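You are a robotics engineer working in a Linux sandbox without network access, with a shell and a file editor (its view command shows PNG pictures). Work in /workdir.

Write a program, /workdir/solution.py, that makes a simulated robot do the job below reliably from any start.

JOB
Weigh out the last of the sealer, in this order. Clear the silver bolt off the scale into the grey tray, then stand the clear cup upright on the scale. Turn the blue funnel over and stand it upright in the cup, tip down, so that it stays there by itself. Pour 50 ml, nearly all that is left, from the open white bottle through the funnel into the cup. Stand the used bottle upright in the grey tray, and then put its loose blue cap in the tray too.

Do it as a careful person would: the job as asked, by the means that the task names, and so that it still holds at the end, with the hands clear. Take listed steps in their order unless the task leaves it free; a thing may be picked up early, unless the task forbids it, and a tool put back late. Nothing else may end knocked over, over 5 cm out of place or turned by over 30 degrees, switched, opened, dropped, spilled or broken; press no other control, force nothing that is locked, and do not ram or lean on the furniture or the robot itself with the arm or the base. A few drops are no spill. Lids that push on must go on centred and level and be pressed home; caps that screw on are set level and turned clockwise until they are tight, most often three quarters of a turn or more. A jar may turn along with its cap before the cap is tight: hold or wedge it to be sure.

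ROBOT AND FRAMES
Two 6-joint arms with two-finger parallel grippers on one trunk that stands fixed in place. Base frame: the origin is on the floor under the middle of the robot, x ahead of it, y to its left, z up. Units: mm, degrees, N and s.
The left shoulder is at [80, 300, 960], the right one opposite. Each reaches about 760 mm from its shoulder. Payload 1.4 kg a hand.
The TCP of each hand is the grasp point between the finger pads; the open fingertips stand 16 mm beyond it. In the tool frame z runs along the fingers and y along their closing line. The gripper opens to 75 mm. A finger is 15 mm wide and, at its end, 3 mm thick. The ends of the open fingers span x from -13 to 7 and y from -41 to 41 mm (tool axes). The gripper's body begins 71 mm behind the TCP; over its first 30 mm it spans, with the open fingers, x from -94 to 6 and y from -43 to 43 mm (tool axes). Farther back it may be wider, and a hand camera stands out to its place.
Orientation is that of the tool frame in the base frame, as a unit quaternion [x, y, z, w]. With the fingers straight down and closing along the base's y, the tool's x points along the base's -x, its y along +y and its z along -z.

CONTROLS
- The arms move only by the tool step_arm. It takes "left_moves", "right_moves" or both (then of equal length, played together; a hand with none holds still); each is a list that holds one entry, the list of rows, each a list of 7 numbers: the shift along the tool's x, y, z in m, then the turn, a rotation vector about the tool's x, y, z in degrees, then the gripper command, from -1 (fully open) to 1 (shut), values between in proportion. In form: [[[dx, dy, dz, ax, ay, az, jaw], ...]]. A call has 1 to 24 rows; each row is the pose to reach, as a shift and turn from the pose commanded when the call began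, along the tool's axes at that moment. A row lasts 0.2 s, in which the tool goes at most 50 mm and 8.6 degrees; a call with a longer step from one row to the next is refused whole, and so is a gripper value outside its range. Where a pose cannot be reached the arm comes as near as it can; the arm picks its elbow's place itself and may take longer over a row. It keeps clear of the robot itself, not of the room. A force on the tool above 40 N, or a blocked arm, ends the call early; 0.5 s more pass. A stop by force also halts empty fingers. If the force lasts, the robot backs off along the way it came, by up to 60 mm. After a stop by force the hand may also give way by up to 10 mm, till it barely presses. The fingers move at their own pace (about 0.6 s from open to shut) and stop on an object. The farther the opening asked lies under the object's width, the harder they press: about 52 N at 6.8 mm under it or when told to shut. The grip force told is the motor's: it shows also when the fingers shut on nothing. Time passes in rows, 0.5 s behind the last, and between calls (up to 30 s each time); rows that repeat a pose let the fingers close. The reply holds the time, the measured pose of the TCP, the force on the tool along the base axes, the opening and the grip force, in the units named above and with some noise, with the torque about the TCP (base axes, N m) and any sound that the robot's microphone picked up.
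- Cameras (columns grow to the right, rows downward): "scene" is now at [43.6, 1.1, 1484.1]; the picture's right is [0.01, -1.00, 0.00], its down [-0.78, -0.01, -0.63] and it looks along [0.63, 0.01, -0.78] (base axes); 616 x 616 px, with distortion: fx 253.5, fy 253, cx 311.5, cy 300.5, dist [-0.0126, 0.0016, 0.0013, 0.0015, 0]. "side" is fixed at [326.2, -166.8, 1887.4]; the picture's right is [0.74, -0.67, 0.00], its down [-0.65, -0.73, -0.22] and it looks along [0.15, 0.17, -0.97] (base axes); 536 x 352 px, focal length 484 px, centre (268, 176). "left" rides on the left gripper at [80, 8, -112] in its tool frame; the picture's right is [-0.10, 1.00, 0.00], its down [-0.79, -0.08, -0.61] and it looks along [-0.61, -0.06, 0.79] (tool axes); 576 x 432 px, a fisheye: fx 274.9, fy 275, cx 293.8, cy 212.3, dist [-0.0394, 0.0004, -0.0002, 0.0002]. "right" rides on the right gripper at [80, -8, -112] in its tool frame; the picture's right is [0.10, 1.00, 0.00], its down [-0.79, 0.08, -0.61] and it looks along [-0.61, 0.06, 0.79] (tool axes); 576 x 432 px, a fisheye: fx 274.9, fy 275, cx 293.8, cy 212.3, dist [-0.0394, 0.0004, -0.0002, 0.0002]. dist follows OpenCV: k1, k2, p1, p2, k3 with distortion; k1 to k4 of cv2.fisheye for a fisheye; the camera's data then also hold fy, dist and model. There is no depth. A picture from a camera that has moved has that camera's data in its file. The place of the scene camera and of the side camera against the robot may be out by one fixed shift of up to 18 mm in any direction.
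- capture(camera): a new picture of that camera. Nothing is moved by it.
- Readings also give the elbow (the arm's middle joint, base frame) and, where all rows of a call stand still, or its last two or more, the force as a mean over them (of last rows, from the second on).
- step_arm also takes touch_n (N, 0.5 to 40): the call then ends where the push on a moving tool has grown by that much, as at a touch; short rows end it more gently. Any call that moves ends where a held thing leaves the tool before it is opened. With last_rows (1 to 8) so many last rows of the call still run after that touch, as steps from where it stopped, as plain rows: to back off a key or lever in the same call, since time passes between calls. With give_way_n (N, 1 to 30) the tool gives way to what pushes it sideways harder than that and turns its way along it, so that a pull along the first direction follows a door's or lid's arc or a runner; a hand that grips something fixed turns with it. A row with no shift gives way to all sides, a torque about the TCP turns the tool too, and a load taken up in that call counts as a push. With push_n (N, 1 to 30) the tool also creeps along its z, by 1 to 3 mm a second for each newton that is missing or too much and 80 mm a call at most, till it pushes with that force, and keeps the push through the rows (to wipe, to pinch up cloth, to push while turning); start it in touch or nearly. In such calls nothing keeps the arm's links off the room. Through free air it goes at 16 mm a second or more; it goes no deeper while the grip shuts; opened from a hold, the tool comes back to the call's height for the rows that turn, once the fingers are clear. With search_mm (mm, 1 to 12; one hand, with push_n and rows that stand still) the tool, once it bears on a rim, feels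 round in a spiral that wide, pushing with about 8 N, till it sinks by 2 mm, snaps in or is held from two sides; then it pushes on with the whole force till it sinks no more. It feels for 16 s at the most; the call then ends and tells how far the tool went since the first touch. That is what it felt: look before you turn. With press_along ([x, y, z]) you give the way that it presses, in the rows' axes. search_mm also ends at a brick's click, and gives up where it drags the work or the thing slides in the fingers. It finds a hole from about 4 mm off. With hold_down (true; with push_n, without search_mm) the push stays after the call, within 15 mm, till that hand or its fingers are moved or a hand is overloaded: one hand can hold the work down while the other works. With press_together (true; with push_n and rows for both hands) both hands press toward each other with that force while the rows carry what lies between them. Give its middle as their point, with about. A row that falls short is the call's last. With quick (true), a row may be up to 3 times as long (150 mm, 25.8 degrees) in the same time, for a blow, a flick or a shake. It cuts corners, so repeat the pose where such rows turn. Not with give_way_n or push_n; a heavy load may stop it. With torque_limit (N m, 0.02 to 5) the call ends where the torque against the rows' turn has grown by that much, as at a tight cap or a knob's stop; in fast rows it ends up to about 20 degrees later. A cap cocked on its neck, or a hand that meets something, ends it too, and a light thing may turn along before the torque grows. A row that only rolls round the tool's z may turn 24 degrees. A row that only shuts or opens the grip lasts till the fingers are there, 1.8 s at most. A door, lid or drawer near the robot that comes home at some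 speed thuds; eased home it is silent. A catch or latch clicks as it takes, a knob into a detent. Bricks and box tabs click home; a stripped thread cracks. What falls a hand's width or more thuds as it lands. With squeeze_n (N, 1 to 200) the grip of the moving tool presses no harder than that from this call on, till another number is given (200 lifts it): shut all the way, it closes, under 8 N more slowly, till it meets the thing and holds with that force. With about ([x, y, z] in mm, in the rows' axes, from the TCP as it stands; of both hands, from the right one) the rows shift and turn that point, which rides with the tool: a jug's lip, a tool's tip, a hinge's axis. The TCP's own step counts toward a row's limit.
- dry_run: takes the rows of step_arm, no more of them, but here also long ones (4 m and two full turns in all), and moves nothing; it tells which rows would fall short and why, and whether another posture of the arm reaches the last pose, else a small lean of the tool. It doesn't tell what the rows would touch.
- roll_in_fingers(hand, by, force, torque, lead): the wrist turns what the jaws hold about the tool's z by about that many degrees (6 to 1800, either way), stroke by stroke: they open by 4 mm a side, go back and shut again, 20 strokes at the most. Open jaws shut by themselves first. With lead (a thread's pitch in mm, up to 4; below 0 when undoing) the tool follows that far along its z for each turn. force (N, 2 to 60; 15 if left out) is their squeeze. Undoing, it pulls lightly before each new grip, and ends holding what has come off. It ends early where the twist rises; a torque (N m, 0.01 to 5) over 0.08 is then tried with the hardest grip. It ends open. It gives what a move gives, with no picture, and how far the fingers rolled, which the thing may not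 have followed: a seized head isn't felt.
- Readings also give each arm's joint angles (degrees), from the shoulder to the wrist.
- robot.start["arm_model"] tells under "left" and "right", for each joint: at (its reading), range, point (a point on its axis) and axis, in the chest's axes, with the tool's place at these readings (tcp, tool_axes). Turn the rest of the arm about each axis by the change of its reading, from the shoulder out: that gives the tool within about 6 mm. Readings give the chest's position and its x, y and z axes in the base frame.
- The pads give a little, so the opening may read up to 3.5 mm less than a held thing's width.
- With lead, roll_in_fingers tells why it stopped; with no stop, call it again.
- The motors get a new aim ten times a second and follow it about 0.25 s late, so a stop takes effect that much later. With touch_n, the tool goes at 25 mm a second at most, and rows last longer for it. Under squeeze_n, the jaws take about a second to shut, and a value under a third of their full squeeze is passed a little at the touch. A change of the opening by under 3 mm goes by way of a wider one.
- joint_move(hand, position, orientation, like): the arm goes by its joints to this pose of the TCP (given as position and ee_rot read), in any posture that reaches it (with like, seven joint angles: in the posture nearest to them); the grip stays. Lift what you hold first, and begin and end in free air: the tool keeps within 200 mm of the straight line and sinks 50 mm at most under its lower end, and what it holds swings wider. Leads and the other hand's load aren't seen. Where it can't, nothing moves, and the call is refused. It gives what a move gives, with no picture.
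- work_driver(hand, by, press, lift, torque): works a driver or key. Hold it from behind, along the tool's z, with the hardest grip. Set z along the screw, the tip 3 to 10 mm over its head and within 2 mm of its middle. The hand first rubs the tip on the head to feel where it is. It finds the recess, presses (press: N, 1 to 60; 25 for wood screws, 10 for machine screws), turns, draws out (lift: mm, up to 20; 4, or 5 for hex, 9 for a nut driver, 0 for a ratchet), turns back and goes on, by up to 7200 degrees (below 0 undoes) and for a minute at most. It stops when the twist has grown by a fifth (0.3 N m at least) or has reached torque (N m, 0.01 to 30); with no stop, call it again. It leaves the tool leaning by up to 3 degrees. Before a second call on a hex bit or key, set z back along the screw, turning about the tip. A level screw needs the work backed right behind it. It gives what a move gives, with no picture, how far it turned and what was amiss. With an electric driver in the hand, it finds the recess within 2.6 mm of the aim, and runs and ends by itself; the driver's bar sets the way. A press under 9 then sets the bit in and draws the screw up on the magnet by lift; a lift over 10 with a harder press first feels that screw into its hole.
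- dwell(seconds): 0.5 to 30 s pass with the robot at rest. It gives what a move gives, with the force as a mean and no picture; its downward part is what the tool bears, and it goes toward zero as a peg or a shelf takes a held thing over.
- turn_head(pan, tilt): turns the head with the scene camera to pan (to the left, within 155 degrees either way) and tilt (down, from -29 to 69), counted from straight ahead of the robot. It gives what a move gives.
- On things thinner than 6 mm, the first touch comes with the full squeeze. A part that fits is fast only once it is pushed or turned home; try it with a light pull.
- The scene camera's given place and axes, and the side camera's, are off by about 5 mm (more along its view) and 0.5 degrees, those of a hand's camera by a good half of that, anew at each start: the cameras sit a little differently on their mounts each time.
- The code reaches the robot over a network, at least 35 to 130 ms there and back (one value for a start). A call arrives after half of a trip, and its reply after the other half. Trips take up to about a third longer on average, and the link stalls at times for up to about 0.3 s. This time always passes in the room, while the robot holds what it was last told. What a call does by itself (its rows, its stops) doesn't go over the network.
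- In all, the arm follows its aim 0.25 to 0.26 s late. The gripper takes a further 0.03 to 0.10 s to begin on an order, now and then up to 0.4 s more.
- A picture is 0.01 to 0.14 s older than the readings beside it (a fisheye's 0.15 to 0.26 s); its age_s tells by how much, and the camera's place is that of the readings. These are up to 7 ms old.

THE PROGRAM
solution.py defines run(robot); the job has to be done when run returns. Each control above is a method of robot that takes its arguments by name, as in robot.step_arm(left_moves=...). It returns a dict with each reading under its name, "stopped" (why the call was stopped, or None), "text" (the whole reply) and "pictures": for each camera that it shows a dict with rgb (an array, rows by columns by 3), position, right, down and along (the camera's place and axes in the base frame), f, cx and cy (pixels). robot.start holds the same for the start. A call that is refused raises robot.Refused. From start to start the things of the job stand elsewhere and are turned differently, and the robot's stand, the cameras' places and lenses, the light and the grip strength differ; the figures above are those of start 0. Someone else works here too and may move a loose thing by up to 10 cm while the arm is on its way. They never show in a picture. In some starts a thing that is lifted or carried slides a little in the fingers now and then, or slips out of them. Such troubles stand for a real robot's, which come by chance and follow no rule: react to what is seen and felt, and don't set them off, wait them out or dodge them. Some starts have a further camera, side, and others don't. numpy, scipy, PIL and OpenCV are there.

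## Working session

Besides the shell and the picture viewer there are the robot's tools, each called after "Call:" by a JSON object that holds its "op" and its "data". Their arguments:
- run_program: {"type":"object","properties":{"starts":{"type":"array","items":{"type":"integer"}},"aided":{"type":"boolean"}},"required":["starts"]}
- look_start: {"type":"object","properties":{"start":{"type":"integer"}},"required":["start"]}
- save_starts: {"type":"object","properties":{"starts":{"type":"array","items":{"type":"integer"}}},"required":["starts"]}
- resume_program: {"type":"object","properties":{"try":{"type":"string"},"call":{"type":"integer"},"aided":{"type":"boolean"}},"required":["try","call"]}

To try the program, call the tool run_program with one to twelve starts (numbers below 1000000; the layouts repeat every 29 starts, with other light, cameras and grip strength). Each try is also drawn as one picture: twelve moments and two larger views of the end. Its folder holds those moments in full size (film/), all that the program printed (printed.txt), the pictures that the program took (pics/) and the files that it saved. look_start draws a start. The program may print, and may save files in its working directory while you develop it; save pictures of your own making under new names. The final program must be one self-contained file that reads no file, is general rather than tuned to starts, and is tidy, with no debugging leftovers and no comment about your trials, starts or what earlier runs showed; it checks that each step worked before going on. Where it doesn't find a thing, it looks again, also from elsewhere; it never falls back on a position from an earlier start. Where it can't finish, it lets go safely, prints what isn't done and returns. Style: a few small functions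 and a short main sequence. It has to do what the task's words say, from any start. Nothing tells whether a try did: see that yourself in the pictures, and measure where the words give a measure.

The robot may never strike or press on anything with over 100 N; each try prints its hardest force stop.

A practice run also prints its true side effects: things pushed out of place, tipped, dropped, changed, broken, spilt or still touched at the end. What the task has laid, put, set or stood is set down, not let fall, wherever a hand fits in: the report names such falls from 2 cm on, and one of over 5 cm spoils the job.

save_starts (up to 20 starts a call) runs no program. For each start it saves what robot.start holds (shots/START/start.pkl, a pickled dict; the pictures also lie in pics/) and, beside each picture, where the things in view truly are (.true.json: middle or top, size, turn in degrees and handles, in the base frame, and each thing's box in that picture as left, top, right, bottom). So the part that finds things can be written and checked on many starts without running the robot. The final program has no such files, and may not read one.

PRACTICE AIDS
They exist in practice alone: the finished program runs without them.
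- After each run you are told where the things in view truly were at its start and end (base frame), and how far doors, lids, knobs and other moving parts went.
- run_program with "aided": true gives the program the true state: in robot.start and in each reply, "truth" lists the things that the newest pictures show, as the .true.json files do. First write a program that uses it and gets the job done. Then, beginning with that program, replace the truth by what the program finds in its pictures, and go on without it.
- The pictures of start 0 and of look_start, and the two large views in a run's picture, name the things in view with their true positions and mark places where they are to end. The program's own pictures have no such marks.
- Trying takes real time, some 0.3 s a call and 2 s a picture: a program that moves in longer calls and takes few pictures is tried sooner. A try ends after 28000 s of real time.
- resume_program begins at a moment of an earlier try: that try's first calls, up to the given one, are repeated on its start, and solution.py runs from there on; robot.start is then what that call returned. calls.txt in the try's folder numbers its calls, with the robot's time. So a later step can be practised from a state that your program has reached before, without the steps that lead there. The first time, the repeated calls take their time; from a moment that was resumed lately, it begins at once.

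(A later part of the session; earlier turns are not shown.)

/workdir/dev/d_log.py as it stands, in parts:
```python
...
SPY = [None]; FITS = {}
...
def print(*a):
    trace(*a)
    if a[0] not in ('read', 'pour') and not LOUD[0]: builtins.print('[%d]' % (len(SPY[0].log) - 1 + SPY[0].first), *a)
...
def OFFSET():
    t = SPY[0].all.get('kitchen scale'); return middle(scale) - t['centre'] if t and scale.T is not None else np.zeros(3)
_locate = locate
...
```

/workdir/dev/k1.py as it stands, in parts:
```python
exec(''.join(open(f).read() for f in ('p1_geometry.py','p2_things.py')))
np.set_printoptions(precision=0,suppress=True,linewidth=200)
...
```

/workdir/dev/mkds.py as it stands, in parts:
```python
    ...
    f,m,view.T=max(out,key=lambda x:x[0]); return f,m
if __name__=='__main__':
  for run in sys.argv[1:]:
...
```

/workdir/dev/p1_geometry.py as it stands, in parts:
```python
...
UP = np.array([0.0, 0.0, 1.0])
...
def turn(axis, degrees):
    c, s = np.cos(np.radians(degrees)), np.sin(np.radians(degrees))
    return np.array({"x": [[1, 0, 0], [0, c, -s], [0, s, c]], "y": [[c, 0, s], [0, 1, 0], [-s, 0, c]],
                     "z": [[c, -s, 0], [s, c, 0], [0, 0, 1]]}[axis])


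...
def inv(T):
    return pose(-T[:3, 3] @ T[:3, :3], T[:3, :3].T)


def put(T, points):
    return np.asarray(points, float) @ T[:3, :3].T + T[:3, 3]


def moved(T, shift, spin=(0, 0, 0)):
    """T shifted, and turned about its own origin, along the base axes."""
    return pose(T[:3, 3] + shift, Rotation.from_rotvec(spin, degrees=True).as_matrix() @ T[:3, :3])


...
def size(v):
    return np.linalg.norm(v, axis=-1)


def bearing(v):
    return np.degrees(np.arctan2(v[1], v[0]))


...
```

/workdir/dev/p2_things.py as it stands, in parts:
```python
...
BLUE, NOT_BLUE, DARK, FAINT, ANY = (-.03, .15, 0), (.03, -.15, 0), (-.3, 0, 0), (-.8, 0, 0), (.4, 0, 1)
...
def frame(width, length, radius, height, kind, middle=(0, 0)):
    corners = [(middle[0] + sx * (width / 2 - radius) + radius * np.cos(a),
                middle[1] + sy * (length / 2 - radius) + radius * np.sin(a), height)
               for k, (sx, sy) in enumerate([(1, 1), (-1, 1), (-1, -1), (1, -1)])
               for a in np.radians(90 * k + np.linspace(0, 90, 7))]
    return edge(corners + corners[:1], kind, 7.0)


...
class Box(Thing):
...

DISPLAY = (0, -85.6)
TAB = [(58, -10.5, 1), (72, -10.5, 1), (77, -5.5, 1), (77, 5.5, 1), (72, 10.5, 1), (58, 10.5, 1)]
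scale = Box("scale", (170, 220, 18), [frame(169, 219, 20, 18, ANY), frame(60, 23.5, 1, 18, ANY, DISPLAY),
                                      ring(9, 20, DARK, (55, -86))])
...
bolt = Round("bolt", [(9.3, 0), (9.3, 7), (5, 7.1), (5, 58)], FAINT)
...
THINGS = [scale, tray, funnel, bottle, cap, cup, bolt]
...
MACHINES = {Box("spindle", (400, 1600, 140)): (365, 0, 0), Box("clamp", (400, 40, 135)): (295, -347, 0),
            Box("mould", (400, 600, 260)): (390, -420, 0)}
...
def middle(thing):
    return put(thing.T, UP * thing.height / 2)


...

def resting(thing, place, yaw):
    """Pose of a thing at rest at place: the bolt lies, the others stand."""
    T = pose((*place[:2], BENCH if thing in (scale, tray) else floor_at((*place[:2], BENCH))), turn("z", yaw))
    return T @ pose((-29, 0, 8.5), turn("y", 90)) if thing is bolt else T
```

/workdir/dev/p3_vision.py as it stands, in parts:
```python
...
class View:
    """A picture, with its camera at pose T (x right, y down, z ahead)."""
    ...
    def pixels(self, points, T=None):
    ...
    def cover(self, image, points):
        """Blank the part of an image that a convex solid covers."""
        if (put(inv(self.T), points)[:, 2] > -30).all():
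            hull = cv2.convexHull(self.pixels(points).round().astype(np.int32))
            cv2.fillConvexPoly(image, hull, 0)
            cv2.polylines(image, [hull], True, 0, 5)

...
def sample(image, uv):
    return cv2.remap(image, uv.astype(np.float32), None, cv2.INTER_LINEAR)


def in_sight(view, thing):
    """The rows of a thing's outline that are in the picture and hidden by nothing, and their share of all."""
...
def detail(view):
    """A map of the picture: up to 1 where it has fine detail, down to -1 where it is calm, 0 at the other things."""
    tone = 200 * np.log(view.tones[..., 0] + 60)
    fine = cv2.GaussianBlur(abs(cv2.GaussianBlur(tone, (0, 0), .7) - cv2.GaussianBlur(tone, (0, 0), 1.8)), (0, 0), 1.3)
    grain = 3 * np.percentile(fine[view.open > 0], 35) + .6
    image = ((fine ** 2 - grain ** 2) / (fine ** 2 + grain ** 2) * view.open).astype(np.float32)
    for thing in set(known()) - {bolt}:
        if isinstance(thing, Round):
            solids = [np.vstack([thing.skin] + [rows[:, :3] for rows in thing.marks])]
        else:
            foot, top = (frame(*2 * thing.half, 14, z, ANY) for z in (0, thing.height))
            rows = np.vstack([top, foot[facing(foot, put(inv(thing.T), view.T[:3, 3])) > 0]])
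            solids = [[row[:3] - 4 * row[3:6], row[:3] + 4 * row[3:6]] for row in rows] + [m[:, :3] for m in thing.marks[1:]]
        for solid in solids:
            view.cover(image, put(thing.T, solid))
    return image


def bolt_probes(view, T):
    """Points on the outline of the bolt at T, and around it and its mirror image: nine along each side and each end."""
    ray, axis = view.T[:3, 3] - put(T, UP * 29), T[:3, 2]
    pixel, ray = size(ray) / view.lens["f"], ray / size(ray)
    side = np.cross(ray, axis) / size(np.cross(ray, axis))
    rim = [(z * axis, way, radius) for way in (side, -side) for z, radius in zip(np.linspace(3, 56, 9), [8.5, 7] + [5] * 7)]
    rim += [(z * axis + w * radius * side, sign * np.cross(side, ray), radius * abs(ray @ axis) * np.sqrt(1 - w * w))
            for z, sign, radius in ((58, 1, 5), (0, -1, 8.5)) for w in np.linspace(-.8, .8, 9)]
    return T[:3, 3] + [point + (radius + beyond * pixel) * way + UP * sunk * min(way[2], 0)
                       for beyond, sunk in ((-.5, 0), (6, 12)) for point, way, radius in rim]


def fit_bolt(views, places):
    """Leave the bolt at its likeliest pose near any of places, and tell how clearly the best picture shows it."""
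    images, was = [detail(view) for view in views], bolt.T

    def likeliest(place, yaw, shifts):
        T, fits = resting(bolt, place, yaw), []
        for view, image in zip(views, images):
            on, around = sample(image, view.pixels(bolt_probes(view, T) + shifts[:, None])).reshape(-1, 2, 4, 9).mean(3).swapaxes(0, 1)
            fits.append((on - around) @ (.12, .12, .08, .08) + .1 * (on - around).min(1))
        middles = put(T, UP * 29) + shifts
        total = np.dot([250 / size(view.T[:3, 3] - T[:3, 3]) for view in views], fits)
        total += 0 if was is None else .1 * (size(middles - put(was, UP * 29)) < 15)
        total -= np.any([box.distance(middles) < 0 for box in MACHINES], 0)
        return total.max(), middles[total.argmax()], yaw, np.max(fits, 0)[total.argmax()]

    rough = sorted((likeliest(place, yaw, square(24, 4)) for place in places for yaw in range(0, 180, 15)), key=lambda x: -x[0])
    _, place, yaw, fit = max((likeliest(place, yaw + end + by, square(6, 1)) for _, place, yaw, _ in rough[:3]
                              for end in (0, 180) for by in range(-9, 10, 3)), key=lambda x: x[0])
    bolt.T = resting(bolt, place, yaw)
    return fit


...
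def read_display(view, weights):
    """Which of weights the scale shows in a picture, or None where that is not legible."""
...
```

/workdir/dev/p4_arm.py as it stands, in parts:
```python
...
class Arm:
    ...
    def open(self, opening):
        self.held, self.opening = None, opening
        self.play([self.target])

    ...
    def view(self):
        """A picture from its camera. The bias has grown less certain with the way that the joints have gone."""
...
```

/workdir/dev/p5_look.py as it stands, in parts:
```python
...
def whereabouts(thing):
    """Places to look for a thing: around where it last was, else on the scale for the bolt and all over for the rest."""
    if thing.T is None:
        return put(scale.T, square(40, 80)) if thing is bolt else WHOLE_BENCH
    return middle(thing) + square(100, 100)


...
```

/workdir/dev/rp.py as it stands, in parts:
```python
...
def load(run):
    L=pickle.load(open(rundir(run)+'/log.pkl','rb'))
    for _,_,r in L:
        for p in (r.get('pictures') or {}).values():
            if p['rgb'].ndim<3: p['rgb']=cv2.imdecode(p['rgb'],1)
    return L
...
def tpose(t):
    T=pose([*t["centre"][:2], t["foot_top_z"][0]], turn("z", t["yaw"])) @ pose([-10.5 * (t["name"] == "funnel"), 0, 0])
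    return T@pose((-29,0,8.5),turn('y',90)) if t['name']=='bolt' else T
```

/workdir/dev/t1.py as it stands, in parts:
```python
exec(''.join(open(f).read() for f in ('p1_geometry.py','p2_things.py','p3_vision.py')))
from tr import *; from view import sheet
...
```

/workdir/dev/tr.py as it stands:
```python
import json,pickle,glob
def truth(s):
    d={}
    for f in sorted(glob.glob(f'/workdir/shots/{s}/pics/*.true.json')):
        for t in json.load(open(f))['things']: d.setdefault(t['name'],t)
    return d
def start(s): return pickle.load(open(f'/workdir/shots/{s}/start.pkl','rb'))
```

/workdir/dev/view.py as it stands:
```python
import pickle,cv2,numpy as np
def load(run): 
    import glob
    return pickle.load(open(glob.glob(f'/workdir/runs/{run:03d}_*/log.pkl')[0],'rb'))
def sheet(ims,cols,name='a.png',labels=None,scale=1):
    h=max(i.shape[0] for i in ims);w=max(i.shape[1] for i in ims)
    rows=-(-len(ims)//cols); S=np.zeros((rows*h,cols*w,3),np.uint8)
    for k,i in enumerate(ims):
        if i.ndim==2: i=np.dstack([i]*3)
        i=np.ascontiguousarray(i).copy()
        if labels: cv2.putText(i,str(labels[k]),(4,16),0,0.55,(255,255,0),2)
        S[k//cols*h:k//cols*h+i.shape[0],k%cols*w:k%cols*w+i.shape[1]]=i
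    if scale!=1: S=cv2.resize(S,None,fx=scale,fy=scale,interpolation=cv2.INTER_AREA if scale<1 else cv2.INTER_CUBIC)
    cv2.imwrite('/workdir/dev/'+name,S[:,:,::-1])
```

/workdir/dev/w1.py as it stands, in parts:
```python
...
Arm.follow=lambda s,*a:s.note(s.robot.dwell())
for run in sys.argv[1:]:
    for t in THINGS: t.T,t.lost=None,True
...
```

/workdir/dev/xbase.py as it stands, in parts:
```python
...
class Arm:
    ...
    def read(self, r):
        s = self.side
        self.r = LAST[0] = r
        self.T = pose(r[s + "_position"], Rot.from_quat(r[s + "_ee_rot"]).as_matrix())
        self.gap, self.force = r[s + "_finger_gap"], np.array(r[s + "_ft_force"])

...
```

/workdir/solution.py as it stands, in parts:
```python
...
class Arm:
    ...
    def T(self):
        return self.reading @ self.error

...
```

View /workdir/dev/a.png

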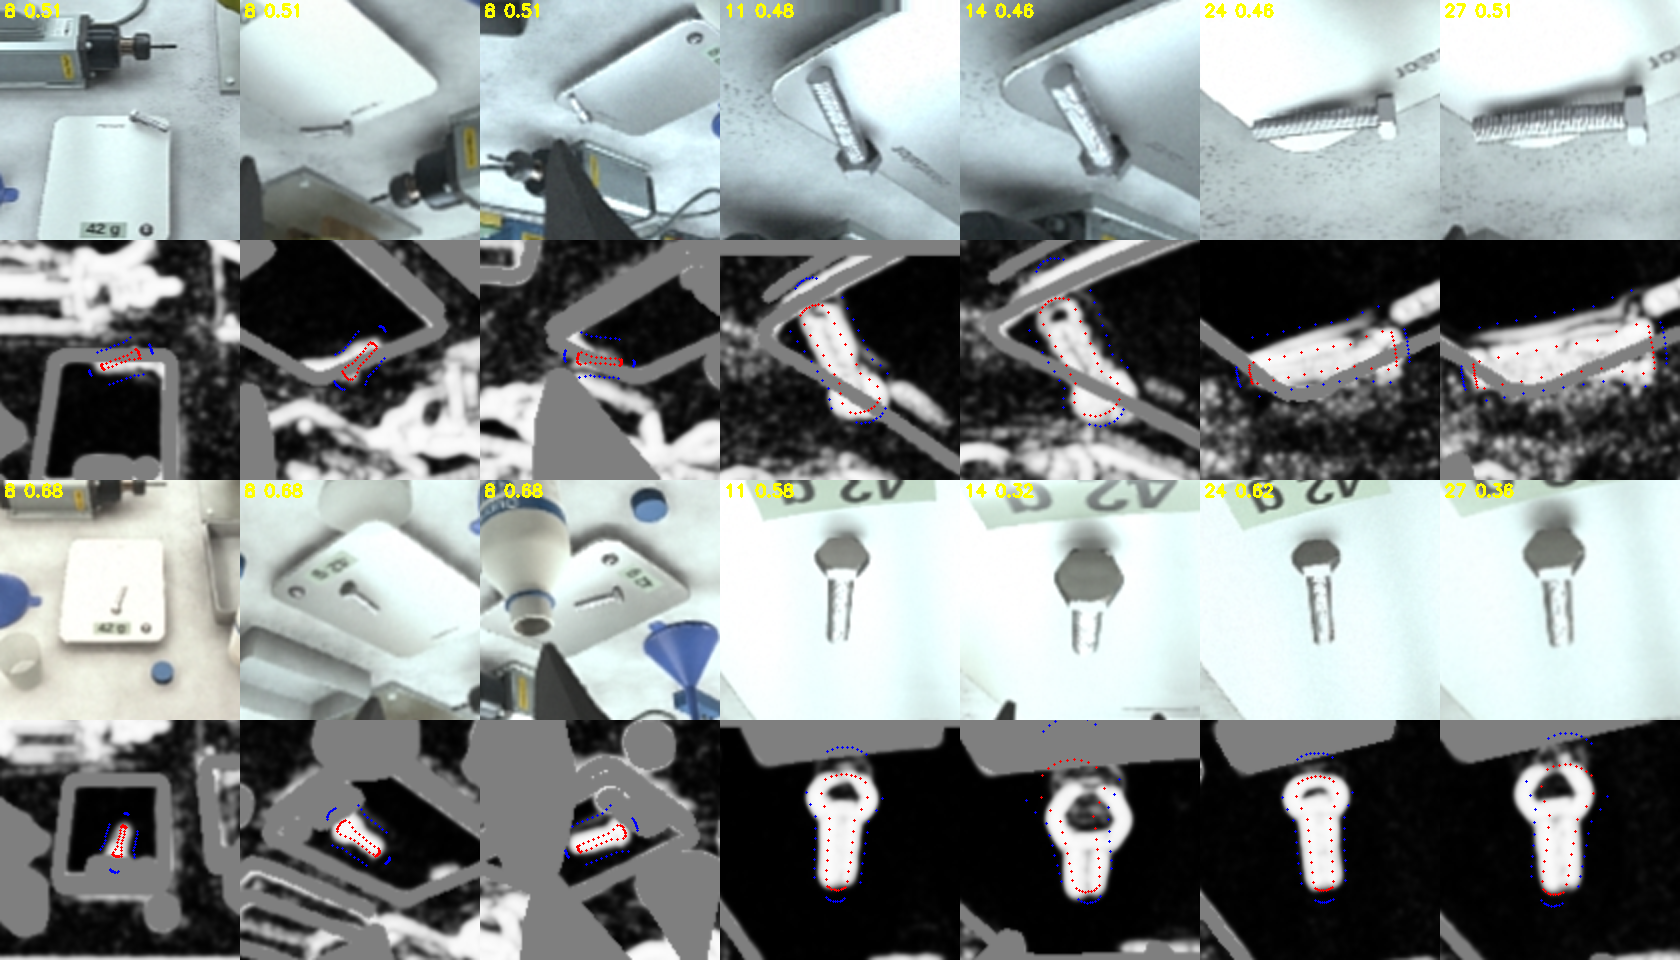

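```bash
cd /workdir/dev; export OMP_NUM_THREADS=1; cat > w3.py <<'EOF'
src=open('w1.py').read()
head,tail=src.split("for run in sys.argv")
exec(head)
import copy
DATA=[]
_rep=report
def report(view,tag):
    DATA.append(dict(run=run,n=len(SPY[0].log)-1+SPY[0].first,lens=view.lens,T=view.T,open=view.open,things={t.name:t.T for t in [*THINGS,*MACHINES]},truth=copy.deepcopy(SPY[0].all),off=OFFSET()))
_fb=fit_bolt
def fit_bolt(views,places):
    if len(views)==3:
        for v in views: report(v,'')
    _fb(views,places); return 1
exec("for run in sys.argv"+tail)
pickle.dump(DATA,open('/workdir/dev/bv_%s.pkl'%sys.argv[1],'wb'))
EOF
(timeout 550 python3 w3.py 10.33 10.34 10.35 10.37 10.38 10.39 > /tmp/w1a.txt 2>&1 &) ; timeout 550 python3 w3.py 10.40 10.41 10.42 10.43 10.44 10.45 > /tmp/w1b.txt 2>&1; sleep 8
cat > w4.py <<'EOF'
exec(open('rp.py').read())
D=sum((pickle.load(open(f,'rb')) for f in sorted(glob.glob('/workdir/dev/bv_*.pkl'))),[])
def setup(d):
    v=View(d['lens']); v.T,v.open=d['T'],d['open']
    for t in [*THINGS,*MACHINES]: t.T=d['things'][t.name]
    return v
if __name__=='__main__' and sys.argv[0]=='w4.py':
    IM=[]
    for d in D:
        if d['n'] in (11,) :
            v=setup(d); y,x=np.mgrid[120:60:-.25,-50:50:.25]
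            IM.append(cv2.remap(d['lens']['rgb'],v.pixels(put(scale.T,np.dstack([x,y,0*x+18]))).astype(np.float32),None,cv2.INTER_CUBIC))
    sheet(IM[:8],4)
EOF
python3 w4.py; cat /tmp/w1a.txt /tmp/w1b.txt | grep -E "innov" | awk '{print}' | tr -d '[]' | awk '{a=sqrt($2*$2+$3*$3+$4*$4); b=sqrt($5*$5+$6*$6+$7*$7); printf "%.0f/%.1f ", a,b}'
```

```text
5/0.7 1/0.1 1/0.5 1/0.4 10/0.9 1/0.2 4/0.6 1/0.2 6/0.7 1/0.1 2/0.8 1/0.5 4/0.4 1/0.2 2/0.4 1/0.3 10/0.8 0/0.2 2/0.4 5/0.9 6/1.0 0/0.1 3/0.6 1/0.3 4/1.0 3/0.1 2/1.2 4/0.4 6/0.8 2/0.2 3/0.4 2/0.3 4/1.0 2/0.7 2/0.8 3/0.2 1/0.8 2/0.2 5/0.8 2/0.4 2/0.3 2/0.4 12/0.2 1/0.1 2/0.2 1/0.1 6/1.0 2/0.3 2/0.2 1/0.8 6/1.0 1/0.1 1/0.4 2/0.2 9/0.6 2/0.2 4/0.5 2/0.6 7/0.9 0/0.2 2/0.5 1/0.2 10/1.1 1/0.1 2/0.7 5/1.0 6/0.8 1/0.2 2/0.6 1/0.3 8/1.1 2/0.2 2/0.3 2/0.4 9/1.0 1/0.3 2/0.2 1/0.2 9/1.1 1/0.1 2/0.5 6/0.9 6/1.0 0/0.1 2/0.7 1/0.1 15/1.6 1/0.1 2/0.5 3/0.6 9/0.4 1/0.1 2/0.2 1/0.2 
```

View /workdir/dev/a.png

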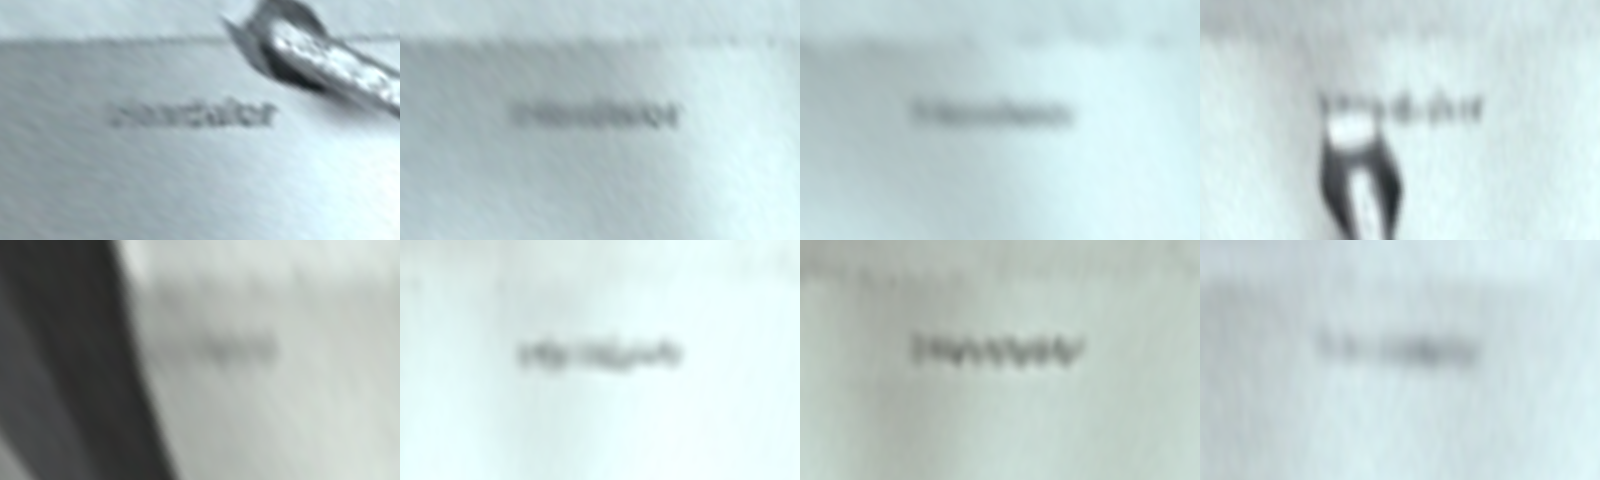

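```bash
cd /workdir/dev; export OMP_NUM_THREADS=1; python3 - <<'EOF'
import re
s=open('p3_vision.py').read()
s=s.replace("""            solids = [[row[:3] - 4 * row[3:6], row[:3] + 4 * row[3:6]] for row in rows] + [m[:, :3] for m in thing.marks[1:]]
""","""            solids = [[row[:3] - 4 * row[3:6], row[:3] + 4 * row[3:6]] for row in rows]
            solids += [rows[:, :3] for rows in (*scale.marks[1:], LOGO) if thing is scale]
""")
s=s.replace("""    side = np.cross(ray, axis) / size(np.cross(ray, axis))
    rim = [(z * axis, way, radius) for way in (side, -side) for z, radius in zip(np.linspace(3, 56, 9), [8.5, 7] + [5] * 7)]
    rim += [(z * axis + w * radius * side, sign * np.cross(side, ray), radius * abs(ray @ axis) * np.sqrt(1 - w * w))
""","""    broadside, end_on = size(np.cross(ray, axis)), abs(ray @ axis)
    side = np.cross(ray, axis) / broadside
    rim = [(z * axis, way, np.interp((z - 7) * broadside, (4 * end_on, 9 * end_on + 3), (9, 5)))
           for way in (side, -side) for z in np.linspace(3, 56, 9)]
    rim += [(z * axis + w * radius * side, sign * np.cross(side, ray), radius * end_on * np.sqrt(1 - w * w))
""")
open('p3_vision.py','w').write(s)
s=open('p2_things.py').read()
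s=s.replace("DISPLAY = (0, -85.6)\n","DISPLAY, LOGO = (0, -85.6), frame(42, 7, 1, 18, ANY, (0, 92))\n").replace("\n\n\n\ndef resting","\n\n\ndef resting")
open('p2_things.py','w').write(s)
EOF
cat > w5.py <<'EOF'
exec(open('w4.py').read())
runs=sorted({d['run'] for d in D}); k=int(sys.argv[1])
for r in runs[k::2]:
    ds=[d for d in D if d['run']==r]; o=[]
    def err(d):
        tt=d['truth']['bolt']; e=middle(bolt)-tt['centre']-d['off']; e=turn('z',-tt['yaw'])@e
        return '%.0f,%.0f,%.0f'%(e[0],e[1],(bearing(bolt.T[:3,2])-tt['yaw']+90)%360-90)
    vs=[setup(d) for d in ds[:3]]; bolt.T=None; f=_locate(bolt,vs,whereabouts(bolt)); o.append('W %.2f(%s)'%(f,err(ds[0]))); T=bolt.T
    for d in ds[3:]:
        v=setup(d); bolt.T=T; dist=size(v.T[:3,3]-middle(bolt))
        if dist>260 or in_sight(v,bolt)[1]<.8: continue
        f=_locate(bolt,[v],whereabouts(bolt)); o.append('%d@%.0f %.2f(%s)'%(d['n'],dist,f,err(d)))
    builtins.print(r,' '.join(o),flush=True)
EOF
(timeout 550 python3 w5.py 0 > /tmp/a.txt 2>&1 &); timeout 550 python3 w5.py 1; sleep 6; cat /tmp/a.txt
```

```text
10.34 W 0.87(1,-1,-4) 11@220 0.86(0,0,-1) 14@178 0.80(-1,1,-1) 24@241 0.72(-1,-5,-1) 27@194 0.69(-1,-2,2)
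10.37 W 0.59(4,-1,182) 11@211 0.59(2,2,2) 14@173 0.56(-2,2,2) 24@220 0.67(2,1,2) 27@179 0.56(0,1,2)
10.39 W 0.67(-2,-0,6) 11@219 0.65(-1,-1,0) 14@174 0.32(-13,-1,6) 24@239 0.67(-1,0,0) 27@194 0.36(-2,-0,-6)
10.41 W 0.43(-6,-1,182) 11@236 0.52(-1,2,5) 14@199 0.59(-7,1,5) 24@241 0.52(0,2,2) 27@195 0.54(-1,1,2)
10.43 W 0.71(-4,-0,187) 11@234 0.71(-1,0,1) 14@192 0.70(-2,1,1) 24@234 0.77(-1,-0,1) 27@188 0.77(-1,1,1)
10.45 W 0.90(-1,2,1) 11@209 0.74(-0,2,7) 14@179 0.59(-1,3,7) 24@241 0.90(2,-0,1) 27@191 0.85(2,-0,1)
10.33 W 0.40(13,-10,180) 11@205 0.49(3,0,3) 14@163 0.36(-1,5,180) 24@219 0.45(1,-2,3) 27@176 0.52(0,-2,3)
10.35 W 0.93(-1,-1,1) 11@235 0.88(0,1,1) 14@191 0.84(-0,1,1) 24@237 0.67(-0,-4,4) 27@191 0.63(1,-2,1)
10.38 W 0.48(-7,-2,13) 18@231 0.69(-5,0,1) 21@194 0.61(2,0,1)
10.40 W 0.47(2,1,174) 11@228 0.59(-2,0,-0) 14@188 0.56(-1,-1,-0) 24@243 0.63(-2,1,3) 27@195 0.55(-4,1,3)
10.42 W 0.75(-3,1,-1) 11@228 0.84(1,-3,-1) 14@188 0.87(-0,-2,-4) 24@238 0.81(-2,1,2) 27@194 0.79(-3,1,2)
10.44 W 0.85(0,3,-4) 11@245 0.72(-7,0,2) 14@199 0.68(-4,0,2) 24@230 0.83(-1,3,185) 27@182 0.84(0,2,8)
```

```bash
cd /workdir/dev; export OMP_NUM_THREADS=1; cat > w6.py <<'EOF'
exec(open('w4.py').read())
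IM=[]
for d in D:
    if (d['run'],d['n']) in (('10.39',14),('10.39',27),('10.33',14),('10.41',14)):
        v=setup(d); bolt.T=moved(tpose(d['truth']['bolt']),d['off']); print(d['truth']['bolt'])if 0 else 0
        c=v.pixels(middle(bolt)); r=60
        im=cv2.getRectSubPix(v.lens['rgb'],(2*r,2*r),tuple(map(float,c)))
        dd=cv2.getRectSubPix(((detail(v)+1)*127).astype(np.uint8),(2*r,2*r),tuple(map(float,c)))
        dd=cv2.resize(np.dstack([dd]*3),None,fx=3,fy=3); im=cv2.resize(im,None,fx=3,fy=3,interpolation=cv2.INTER_CUBIC)
        for x in (dd,im):
          for i,u in enumerate((v.pixels(bolt_probes(v,bolt.T))-c+r)*3): cv2.circle(x,tuple(u.round().astype(int)),1,(255,0,0) if i<36 else (0,0,255),-1)
        IM.append(np.vstack([im,dd]))
        builtins.print(sample(detail(v), v.pixels(bolt_probes(v, bolt.T))[None]).reshape(2, 4, 9).mean(2))
sheet(IM,4)
EOF
python3 w6.py
```

```text
[[ 0.7  0.5  0.4  0.4]
 [-0.5 -0.8  0.8 -0.4]]
[[ 0.8  0.9 -0.9  0.6]
 [-1.  -0.9 -1.   0. ]]
[[ 0.9  0.9 -0.6  0.6]
 [-0.7 -0.9 -1.  -0.1]]
[[ 0.7  0.  -0.1  0.8]
 [-0.6 -0.9  0.  -0.4]]
```

View /workdir/dev/a.png

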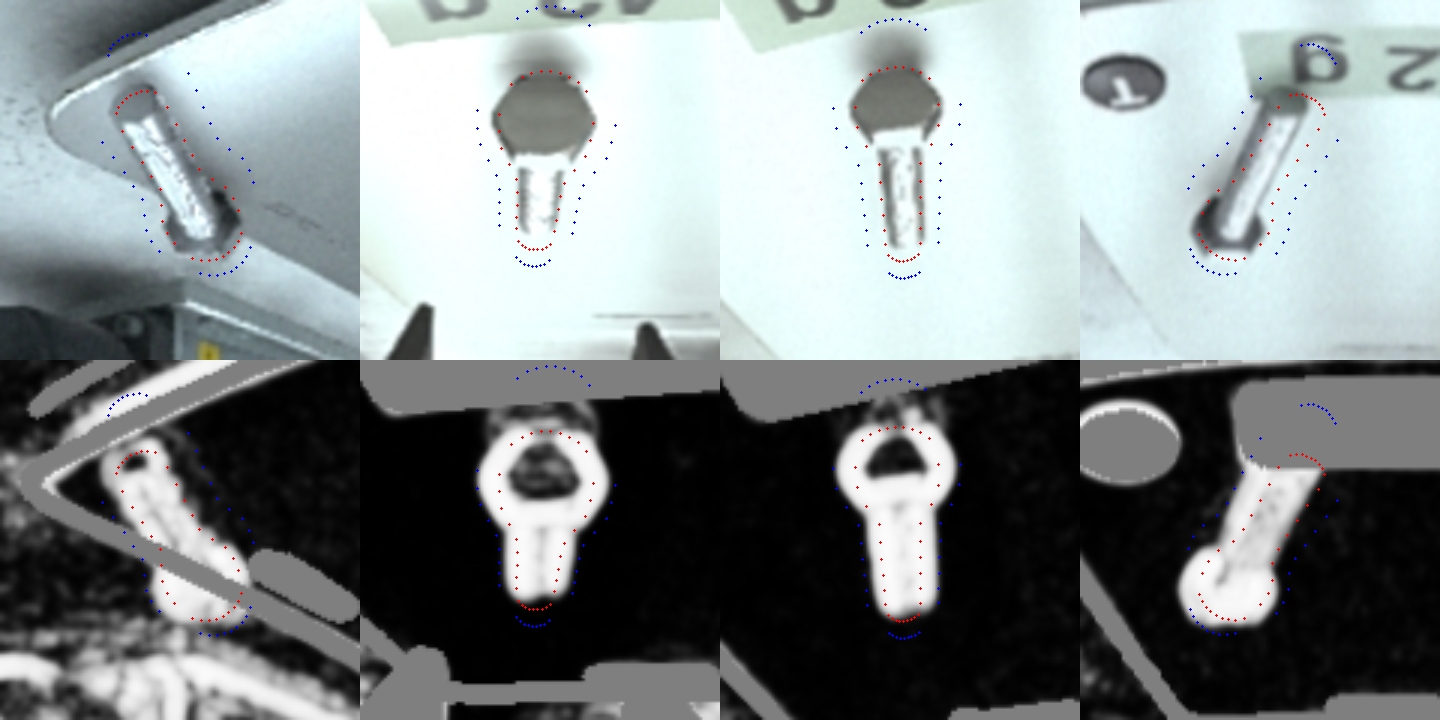

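```bash
cd /workdir/dev; export OMP_NUM_THREADS=1; python3 - <<'EOF'
s=open('p3_vision.py').read()
s=s.replace("for beyond, sunk in ((-.5, 0), (6, 12))","for beyond, sunk in ((-1, 0), (6, 12))")
s=s.replace("for z, sign, radius in ((58, 1, 5), (0, -1, 8.5))","for z, sign, radius in ((57, 1, 4), (0, -1, 8.5))")
s=s.replace("+ .1 * (on - around).min(1))","+ .1 * (on - around)[:, :2].min(1))")
s=s.replace("""        total = np.dot([250 / size(view.T[:3, 3] - T[:3, 3]) for view in views], fits)
        total += 0 if was is None else .1 * (size(middles - put(was, UP * 29)) < 15)
""","""        fits = np.array(fits) + (0 if bolt.lost else .1 * np.exp(-(size(middles - middle(bolt)) / 15) ** 2))
        total = [250 / size(view.T[:3, 3] - T[:3, 3]) for view in views] @ fits
""").replace("images, was = [detail(view) for view in views], bolt.T","images = [detail(view) for view in views]").replace("np.max(fits, 0)[","fits.max(0)[")
open('p3_vision.py','w').write(s)
s=open('w5.py').read().replace("bolt.T=None;","bolt.T=None; bolt.lost=True;").replace("bolt.T=T;","bolt.T=T; bolt.lost=False;")
open('w5.py','w').write(s)
EOF
(timeout 550 python3 w5.py 0 > /tmp/a.txt 2>&1 &); timeout 550 python3 w5.py 1; sleep 6; cat /tmp/a.txt
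```

```text
10.34 W 0.89(2,-1,-4) 11@219 0.97(2,0,-1) 14@177 0.89(-1,1,-1) 24@241 0.88(-1,-5,-1) 27@194 0.80(-1,-2,179)
10.37 W 0.67(0,0,179) 11@214 0.87(2,2,2) 14@177 0.77(4,2,-1) 24@223 0.91(2,1,-1) 27@182 0.84(-1,1,2)
10.39 W 0.78(-3,-1,3) 11@218 0.93(-1,-1,0) 14@173 0.58(-2,1,6) 24@238 0.93(-1,0,0) 27@193 0.67(-2,1,6)
10.41 W 0.57(-6,-2,179) 11@236 0.78(-2,2,5) 14@199 0.83(-4,2,5) 24@240 0.78(-2,1,2) 27@195 0.81(-2,1,2)
10.43 W 0.81(-3,-0,178) 11@233 0.90(-2,0,1) 14@191 0.88(-2,1,1) 24@233 0.97(-1,-0,1) 27@187 0.96(-1,1,1)
10.45 W 0.90(-1,2,4) 11@209 0.88(-0,2,7) 14@179 0.71(0,4,7) 24@241 1.02(2,-0,1) 27@191 0.98(2,-0,1)
10.33 W 0.40(16,-7,180) 11@204 0.63(5,1,0) 14@162 0.57(6,1,-3) 24@222 0.51(1,-0,3) 27@179 0.58(1,-1,3)
10.35 W 0.94(-1,-1,1) 11@235 0.98(2,1,1) 14@191 0.93(0,1,1) 24@237 0.84(0,-3,4) 27@191 0.79(1,-2,1)
10.38 W 0.59(7,-4,10) 18@220 0.85(6,-0,1) 21@181 0.79(4,0,1)
10.40 W 0.54(-3,1,180) 11@225 0.81(-2,0,3) 14@183 0.73(-1,-1,-0) 24@240 0.84(-1,1,3) 27@191 0.80(-1,0,3)
10.42 W 0.86(-2,-0,-1) 11@227 0.96(1,-2,-1) 14@187 0.98(1,-3,-4) 24@238 0.99(-1,0,2) 27@195 0.97(-2,1,2)
10.44 W 0.86(2,2,-1) 11@247 0.94(-1,0,2) 14@201 0.93(-3,0,2) 24@231 0.97(0,3,2) 27@183 0.94(0,2,8)
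```

```bash
cd /workdir/dev; export OMP_NUM_THREADS=1; cat > w7.py <<'EOF'
exec(open('w4.py').read())
runs=sorted({d['run'] for d in D}); k=int(sys.argv[1]); IM=[];LB=[]
for r in runs[k::2]:
    ds=[d for d in D if d['run']==r]; o=[]
    def hide(d):
        v=setup(d); v.open=v.open.copy(); T=moved(tpose(d['truth']['bolt']),d['off']); v.cover(v.open,put(T,(bolt.skin-[0,0,29])*[2,2,1.3]+[0,0,29])); bolt.T=T; bolt.lost=True; return v
    vs=[hide(d) for d in ds[:3]]; f=_locate(bolt,vs,whereabouts(bolt)); o.append('W %.2f%s'%(f,put(inv(scale.T),middle(bolt))[:2].round()))
    for d in ds[3:]:
        v=hide(d); dist=size(v.T[:3,3]-middle(bolt))
        if dist>260: continue
        f=_locate(bolt,[v],whereabouts(bolt)); o.append('%d %.2f%s'%(d['n'],f,put(inv(scale.T),middle(bolt))[:2].round() if f>.4 else ''))
    builtins.print(r,' '.join(o),flush=True)
EOF
(timeout 550 python3 w7.py 0 > /tmp/a.txt 2>&1 &); timeout 550 python3 w7.py 1; sleep 10; cat /tmp/a.txt
```

```text
10.34 W 0.31[24. -5.] 11 0.36 14 0.24 24 0.34 27 0.32
10.37 W 0.36[-83.  83.] 11 0.24 14 0.04 24 0.26 27 0.03
10.39 W 0.37[ 17. -12.] 11 0.34 14 0.30 24 0.35 27 0.29
10.41 W 0.26[-122. -180.] 11 0.32 14 0.37 24 0.28 27 0.28
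10.43 W 0.53[140. 121.] 11 0.26 14 0.31 24 0.26 27 0.28
10.45 W 0.23[-121. -179.] 11 0.31 14 0.27 24 0.35 27 0.29
10.33 W 0.61[191. 164.] 11 0.20 14 0.30 24 0.28 27 0.28
10.35 W 0.28[26. -9.] 11 0.31 14 0.24 24 0.34 27 0.33
10.38 W 0.33[-61.  40.] 18 0.32 21 0.32
10.40 W 0.36[-81.  38.] 11 0.28 14 0.16 24 0.33 27 0.34
10.42 W 0.51[169. 165.] 11 0.44[191. 165.] 14 0.18 24 0.31 27 0.32
10.44 W 0.36[21.  9.] 11 0.37 14 0.22 24 0.32 27 0.26
```

```bash
cd /workdir/dev; export OMP_NUM_THREADS=1; sed -i 's/box.distance(middles) < 0 for box in MACHINES/box.distance(middles) < 25 for box in MACHINES/' p3_vision.py
cat > w8.py <<'EOF'
exec(open('w4.py').read())
O=[]
def print(*a): O.append(a[1:])
R=[]
for d in D:
    if d['lens']['model']!='fisheye': continue
    v=setup(d); dd=Box('d',(0,0,0),[frame(48,20,1,18,ANY,DISPLAY)]); dd.T=scale.T; e=v.T[:3,3]-put(scale.T,(*DISPLAY,18)); sh=in_sight(v,dd)[1]
    if sh<.5: continue
    g=read_display(v,range(130)); R.append((size(e),np.degrees(np.arcsin(e[2]/size(e))),sh,g,*O[-1][:4],d['run'],d['n']))
for r in sorted(R): builtins.print('%.0f/%.0f/%.1f'%r[:3],r[3],'%d %.2f %d %.3f'%(r[4],r[5],r[6],r[5]-r[7]),end=' | ')
EOF
timeout 550 python3 w8.py
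```

```text
136/41/1.0 42 42 0.85 43 0.093 | 142/37/1.0 42 42 0.91 43 0.106 | 146/49/1.0 42 42 0.87 43 0.114 | 150/64/0.6 None 72 0.63 12 0.017 | 156/62/0.5 None 72 0.62 12 0.002 | 158/56/1.0 42 42 0.91 43 0.114 | 159/41/1.0 42 42 0.91 43 0.101 | 159/57/1.0 42 42 0.92 43 0.113 | 159/50/1.0 42 42 0.93 43 0.108 | 164/53/1.0 42 42 0.92 43 0.116 | 167/55/1.0 42 42 0.94 43 0.112 | 167/56/1.0 42 42 0.90 43 0.109 | 169/54/1.0 42 42 0.91 43 0.113 | 171/39/1.0 42 42 0.92 43 0.116 | 174/43/1.0 42 42 0.91 43 0.103 | 176/46/0.8 None 42 0.85 43 0.104 | 182/35/1.0 42 42 0.92 43 0.109 | 190/55/0.5 None 42 0.48 43 0.039 | 194/50/1.0 42 42 0.90 49 0.114 | 197/59/0.9 None 42 0.88 43 0.114 | 199/42/1.0 42 42 0.92 43 0.120 | 203/50/0.8 None 42 0.74 43 0.109 | 208/57/0.7 None 42 0.75 43 0.085 | 211/63/1.0 42 42 0.93 43 0.107 | 214/63/1.0 42 42 0.94 43 0.114 | 214/49/1.0 42 42 0.91 43 0.107 | 215/60/1.0 42 42 0.93 43 0.111 | 218/61/1.0 42 42 0.93 43 0.109 | 218/63/0.7 None 42 0.75 92 0.075 | 220/60/1.0 42 42 0.91 43 0.113 | 221/52/1.0 42 42 0.91 43 0.092 | 223/45/1.0 42 42 0.91 43 0.113 | 237/36/0.6 None 42 0.60 43 0.083 | 244/57/1.0 42 42 0.90 43 0.111 | 244/51/1.0 42 42 0.92 43 0.111 | 290/45/0.8 None 42 0.80 43 0.094 | 291/37/1.0 42 42 0.89 43 0.084 | 297/46/1.0 42 42 0.86 43 0.097 | 298/40/1.0 42 42 0.86 43 0.084 | 299/36/1.0 42 42 0.90 43 0.100 | 302/36/1.0 42 42 0.85 43 0.093 | 303/36/1.0 42 42 0.86 43 0.075 | 306/35/1.0 42 42 0.87 43 0.067 | 307/35/1.0 42 42 0.84 47 0.083 | 308/36/1.0 42 42 0.86 43 0.063 | 309/36/1.0 42 42 0.84 43 0.070 | 310/37/1.0 42 42 0.89 43 0.093 | 333/44/1.0 42 42 0.89 43 0.112 | 335/45/0.8 None 42 0.90 43 0.108 | 342/44/0.6 None 42 0.80 43 0.106 | 343/45/0.9 None 42 0.87 43 0.102 | 349/34/1.0 42 42 0.81 47 0.103 | 351/34/1.0 42 42 0.82 43 0.090 | 351/43/1.0 42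 42 0.93 43 0.099 | 354/34/1.0 42 42 0.83 43 0.087 | 355/44/0.6 None 42 0.79 43 0.099 | 357/34/1.0 42 42 0.84 43 0.100 | 357/35/1.0 42 42 0.88 43 0.091 | 357/33/1.0 42 42 0.81 43 0.083 | 358/43/0.8 None 42 0.91 43 0.103 | 359/34/1.0 42 42 0.82 47 0.071 | 359/34/1.0 42 42 0.87 43 0.125 | 360/34/1.0 42 42 0.83 47 0.093 | 360/34/1.0 42 42 0.83 43 0.112 | 360/43/0.6 None 42 0.88 43 0.094 | 365/33/1.0 42 42 0.81 47 0.068 | 367/41/1.0 42 42 0.92 43 0.103 | 371/33/1.0 42 42 0.82 47 0.093 | 411/31/1.0 42 42 0.82 43 0.076 | 414/31/1.0 42 42 0.85 43 0.064 | 427/31/0.7 None 42 0.79 43 0.094 | 436/29/1.0 42 42 0.85 43 0.093 | 437/30/1.0 42 42 0.76 43 0.045 | 441/30/1.0 42 42 0.74 41 0.040 | 450/29/1.0 42 42 0.75 43 0.045 | 463/28/1.0 42 42 0.79 41 0.042 | 466/27/1.0 42 42 0.80 47 0.057 | 475/42/1.0 42 42 0.84 43 0.106 | 484/41/1.0 42 42 0.85 43 0.092 | 504/40/1.0 42 42 0.75 43 0.075 | 514/40/1.0 42 42 0.79 41 0.078 | 517/40/1.0 42 42 0.87 43 0.095 | 517/39/1.0 42 42 0.81 41 0.089 | 537/37/1.0 None 42 0.65 43 0.045 | 543/37/1.0 None 42 0.59 41 0.044 | 544/37/1.0 42 42 0.74 43 0.063 | 549/37/1.0 None 42 0.59 47 0.049 | 568/35/1.0 None 42 0.61 112 0.052 | 574/35/1.0 None 42 0.69 43 0.053 | 576/34/1.0 None 42 0.65 43 0.058 | 601/32/1.0 None 42 0.65 43 0.028 | 604/33/1.0 None 42 0.66 43 0.040 | 605/32/0.9 None 42 0.57 41 0.027 | 621/32/1.0 None 42 0.58 43 0.027 | 627/31/1.0 None 42 0.67 43 0.049 | 641/31/1.0 None 42 0.48 41 0.045 | 648/30/0.8 None 42 0.49 41 0.044 | 650/30/1.0 None 42 0.58 43 0.016 | 
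```

```bash
cd /workdir; ls runs/006_start3 | head -20; ls runs/007_start3 runs/008_start3| grep -v ov_ | head -40; grep -il " ml" runs/00[678]*/*.txt; tail -15 runs/007_start3/printed.txt | cut -c1-200;  tail -8 runs/008_start3/printed.txt | cut -c1-200; python3 - <<'EOF'
import json,glob
f=glob.glob('/workdir/shots/3/pics/*scene*.true.json')[0]
for t in json.load(open(f)): print(t)
EOF
```

```text
calls.txt
film
film.png
log.pkl
ov_011.jpg
ov_019.jpg
ov_026.jpg
ov_038.jpg
ov_046.jpg
ov_051.jpg
ov_055.jpg
ov_062.jpg
ov_070.jpg
ov_079.jpg
ov_085.jpg
ov_089.jpg
ov_094.jpg
ov_099.jpg
ov_111.jpg
ov_114.jpg
runs/007_start3:
calls.txt
film
film.png
log.pkl
pics
printed.txt
solution.py
state_stow_bottle.pkl
state_stow_cap.pkl
state_tipping.pkl

runs/008_start3:
calls.txt
film
film.png
fits.pkl
log.pkl
pics
printed.txt
solution.py
    dump_state(bench, f.__name__); return f(bench, *a, **k)
                                          ~^^^^^^^^^^^^^^^^
  File "solution.py", line 922, in stow_cap
    pick(bench, arm, cap, tray_spots(arm, cap))
    ~~~~^^^^^^^^^^^^^^^^^^^^^^^^^^^^^^^^^^^^^^^
  File "solution.py", line 768, in pick
    grip, was = choose_grip(arm, thing, spots), middle(thing)
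                ~~~~~~~~~~~^^^^^^^^^^^^^^^^^^^
  File "solution.py", line 758, in choose_grip
    return best(options, f"for the {arm.side} hand to move the {thing.name}")
  File "solution.py", line 711, in best
    raise Trouble(f"no room or no reach {what}")
<run_path>.Trouble: no room or no reach for the right hand to move the cap

[316] end cpu 26
right_finger_gap: 64.1
right_gripper_force: 29.6
right_joint angles: [31.9, -6.5, 0.0, 133.3, -14.8, 155.6, -114.6]
right_elbow: [52.1, -305.0, 1222.0]
chest position: [0.0, 0.1, 960.0]
chest axes: [[1.0, 0.0, 0.0], [0.0, 1.0, 0.0], [0.0, 0.0, 1.0]]
head pan, tilt: [0.1, 55.0] 125.51488249412311
[177] end cpu 3
time_s
things
```

```bash
cd /workdir; cat dev/x_spill.py; grep -n -i -E "ml|spil" runs/008_start3/printed.txt | head; grep -E "read|tilt" runs/007_start3/printed.txt | cut -c1-150 | head -30; python3 - <<'EOF'
import json,glob
f=glob.glob('/workdir/shots/3/pics/*scene*.true.json')[0]
for t in json.load(open(f))['things']: print(str(t)[:330])
EOF
```

```text
def xspill(bench):
    left, arm = bench.arms
    for a in bench.arms: a.checked_at, a.width = a.reading, 0
    bolt.T = resting(bolt, (568, -354), -7)
    pick(bench, arm, bottle)
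    level, height = plan_pour(arm)
    arm.travel(moved(tipped(arm, tip(level, -25), 90), (-100, -190, 0)))
    arm.glide(moved(tipped(arm, tip(level, 36), 90), (-100, -190, 0)))
    print(bench.robot.dwell(seconds=6)['text'][-300:], tilt(bottle.T))
{'name': 'bolt', 'centre': [544.0, -66.0, 827.0], 'size': [58.0, 20.0, 17.0], 'yaw': -9.0, 'tilt': 0, 'foot_top_z': [818.0, 835.0], 'box': [302, 226, 309, 245]}
{'name': 'scrap tray', 'centre': [562.0, -365.0, 822.0], 'size': [200.0, 150.0, 45.0], 'yaw': 72.0, 'tilt': 0, 'foot_top_z': [800.0, 845.0], 'box': [371, 190, 449, 248]}
{'name': 'mixing cup', 'centre': [360.0, 130.0, 835.0], 'size': [68.0, 66.0, 70.0], 'yaw': -90.0, 'tilt': 0, 'foot_top_z': [800.0, 870.0], 'box': [217, 283, 249, 317]}
{'name': 'kitchen scale pan', 'top': [538.0, 0.0, 818.0], 'size': [146.0, 140.0], 'yaw': -90.0}
{'name': 'funnel', 'centre': [500.0, 190.0, 862.0], 'size': [135.0, 115.0, 125.0], 'yaw': -90.0, 'tilt': 0, 'foot_top_z': [800.0, 925.0], 'box': [189, 233, 240, 284]}
{'name': 'laminate sealer bottle', 'centre': [309.0, -224.0, 884.0], 'size': [66.0, 66.0, 168.0], 'yaw': -108.0, 'tilt': 0, 'foot_top_z': [800.0, 968.0], 'box': [369, 266, 408, 319]}
{'name': 'lid', 'centre': [360.0, -80.0, 808.0], 'size': [34.0, 34.0, 16.0], 'yaw': -90.0, 'tilt': 0, 'foot_top_z': [800.0, 816.0], 'box': [315, 289, 328, 303]}
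{'name': 'thick router burr', 'centre': [600.0, 415.0, 833.0], 'size': [9.0, 8.0, 50.0], 'yaw': -90.0, 'tilt': 0, 'foot_top_z': [808.0, 858.0]}
{'name': 'burr stand', 'centre': [600.0, 430.0, 815.0], 'size': [124.0, 44.0, 30.0], 'yaw': -90.0, 'tilt': 0, 'foot_top_z': [800.0, 830.0], 'box': [99, 236, 117, 255]}
{'name': 'slim router burr', 'centre': [600.0, 445.0, 833.0], 'size': [8.0, 8.0, 50.0], 'yaw': -90.0, 'tilt': 0, 'foot_top_z': [808.0, 858.0]}
{'name': 'kitchen scale tare button', 'centre': [434.0, -55.0, 819.0], 'handles': [[434.0, -55.0, 821.0]], 'moves': 'slides', 'axis': [0.0, 0.0, -1.0], 'now': -0.0, 'shut_open': [0.0, 2.0], 'box': [304, 267, 311, 274]}
{'name': 'medium router burr', 'centre': [600.0, 475.0, 833.0], 'size': [8.0, 8.0, 50.0], 'yaw': -90.0, 'tilt': 0, 'foot_top_z': [808.0, 858.0], 'box': [98, 234, 108, 242]}
{'name': 'toggle clamp lever', 'centre': [679.0, -347.0, 917.0], 'handles': [[653.0, -347.0, 918.0]], 'moves': 'turns', 'axis': [0.0, 1.0, 0.0], 'pivot': [730.0, -347.0, 900.0], 'now': -0.0, 'shut_open': [0.0, 62.0], 'box': [391, 139, 408, 180]}
{'name': 'kitchen scale', 'centre': [520.0, 0.0, 809.0], 'size': [170.0, 220.0, 18.0], 'yaw': -90.0, 'tilt': 0, 'foot_top_z': [800.0, 818.0], 'box': [250, 214, 319, 285]}
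{'name': 'spindle tool', 'centre': [740.0, 91.0, 867.0], 'size': [92.0, 134.0, 268.0], 'yaw': 0.0, 'tilt': 90, 'foot_top_z': [800.0, 934.0], 'box': [193, 156, 286, 212]}
{'name': 'black router burr', 'centre': [740.0, -69.0, 850.0], 'size': [8.0, 8.0, 50.0], 'yaw': 0.0, 'tilt': 90, 'foot_top_z': [846.0, 854.0], 'box': [293, 175, 307, 180]}
```

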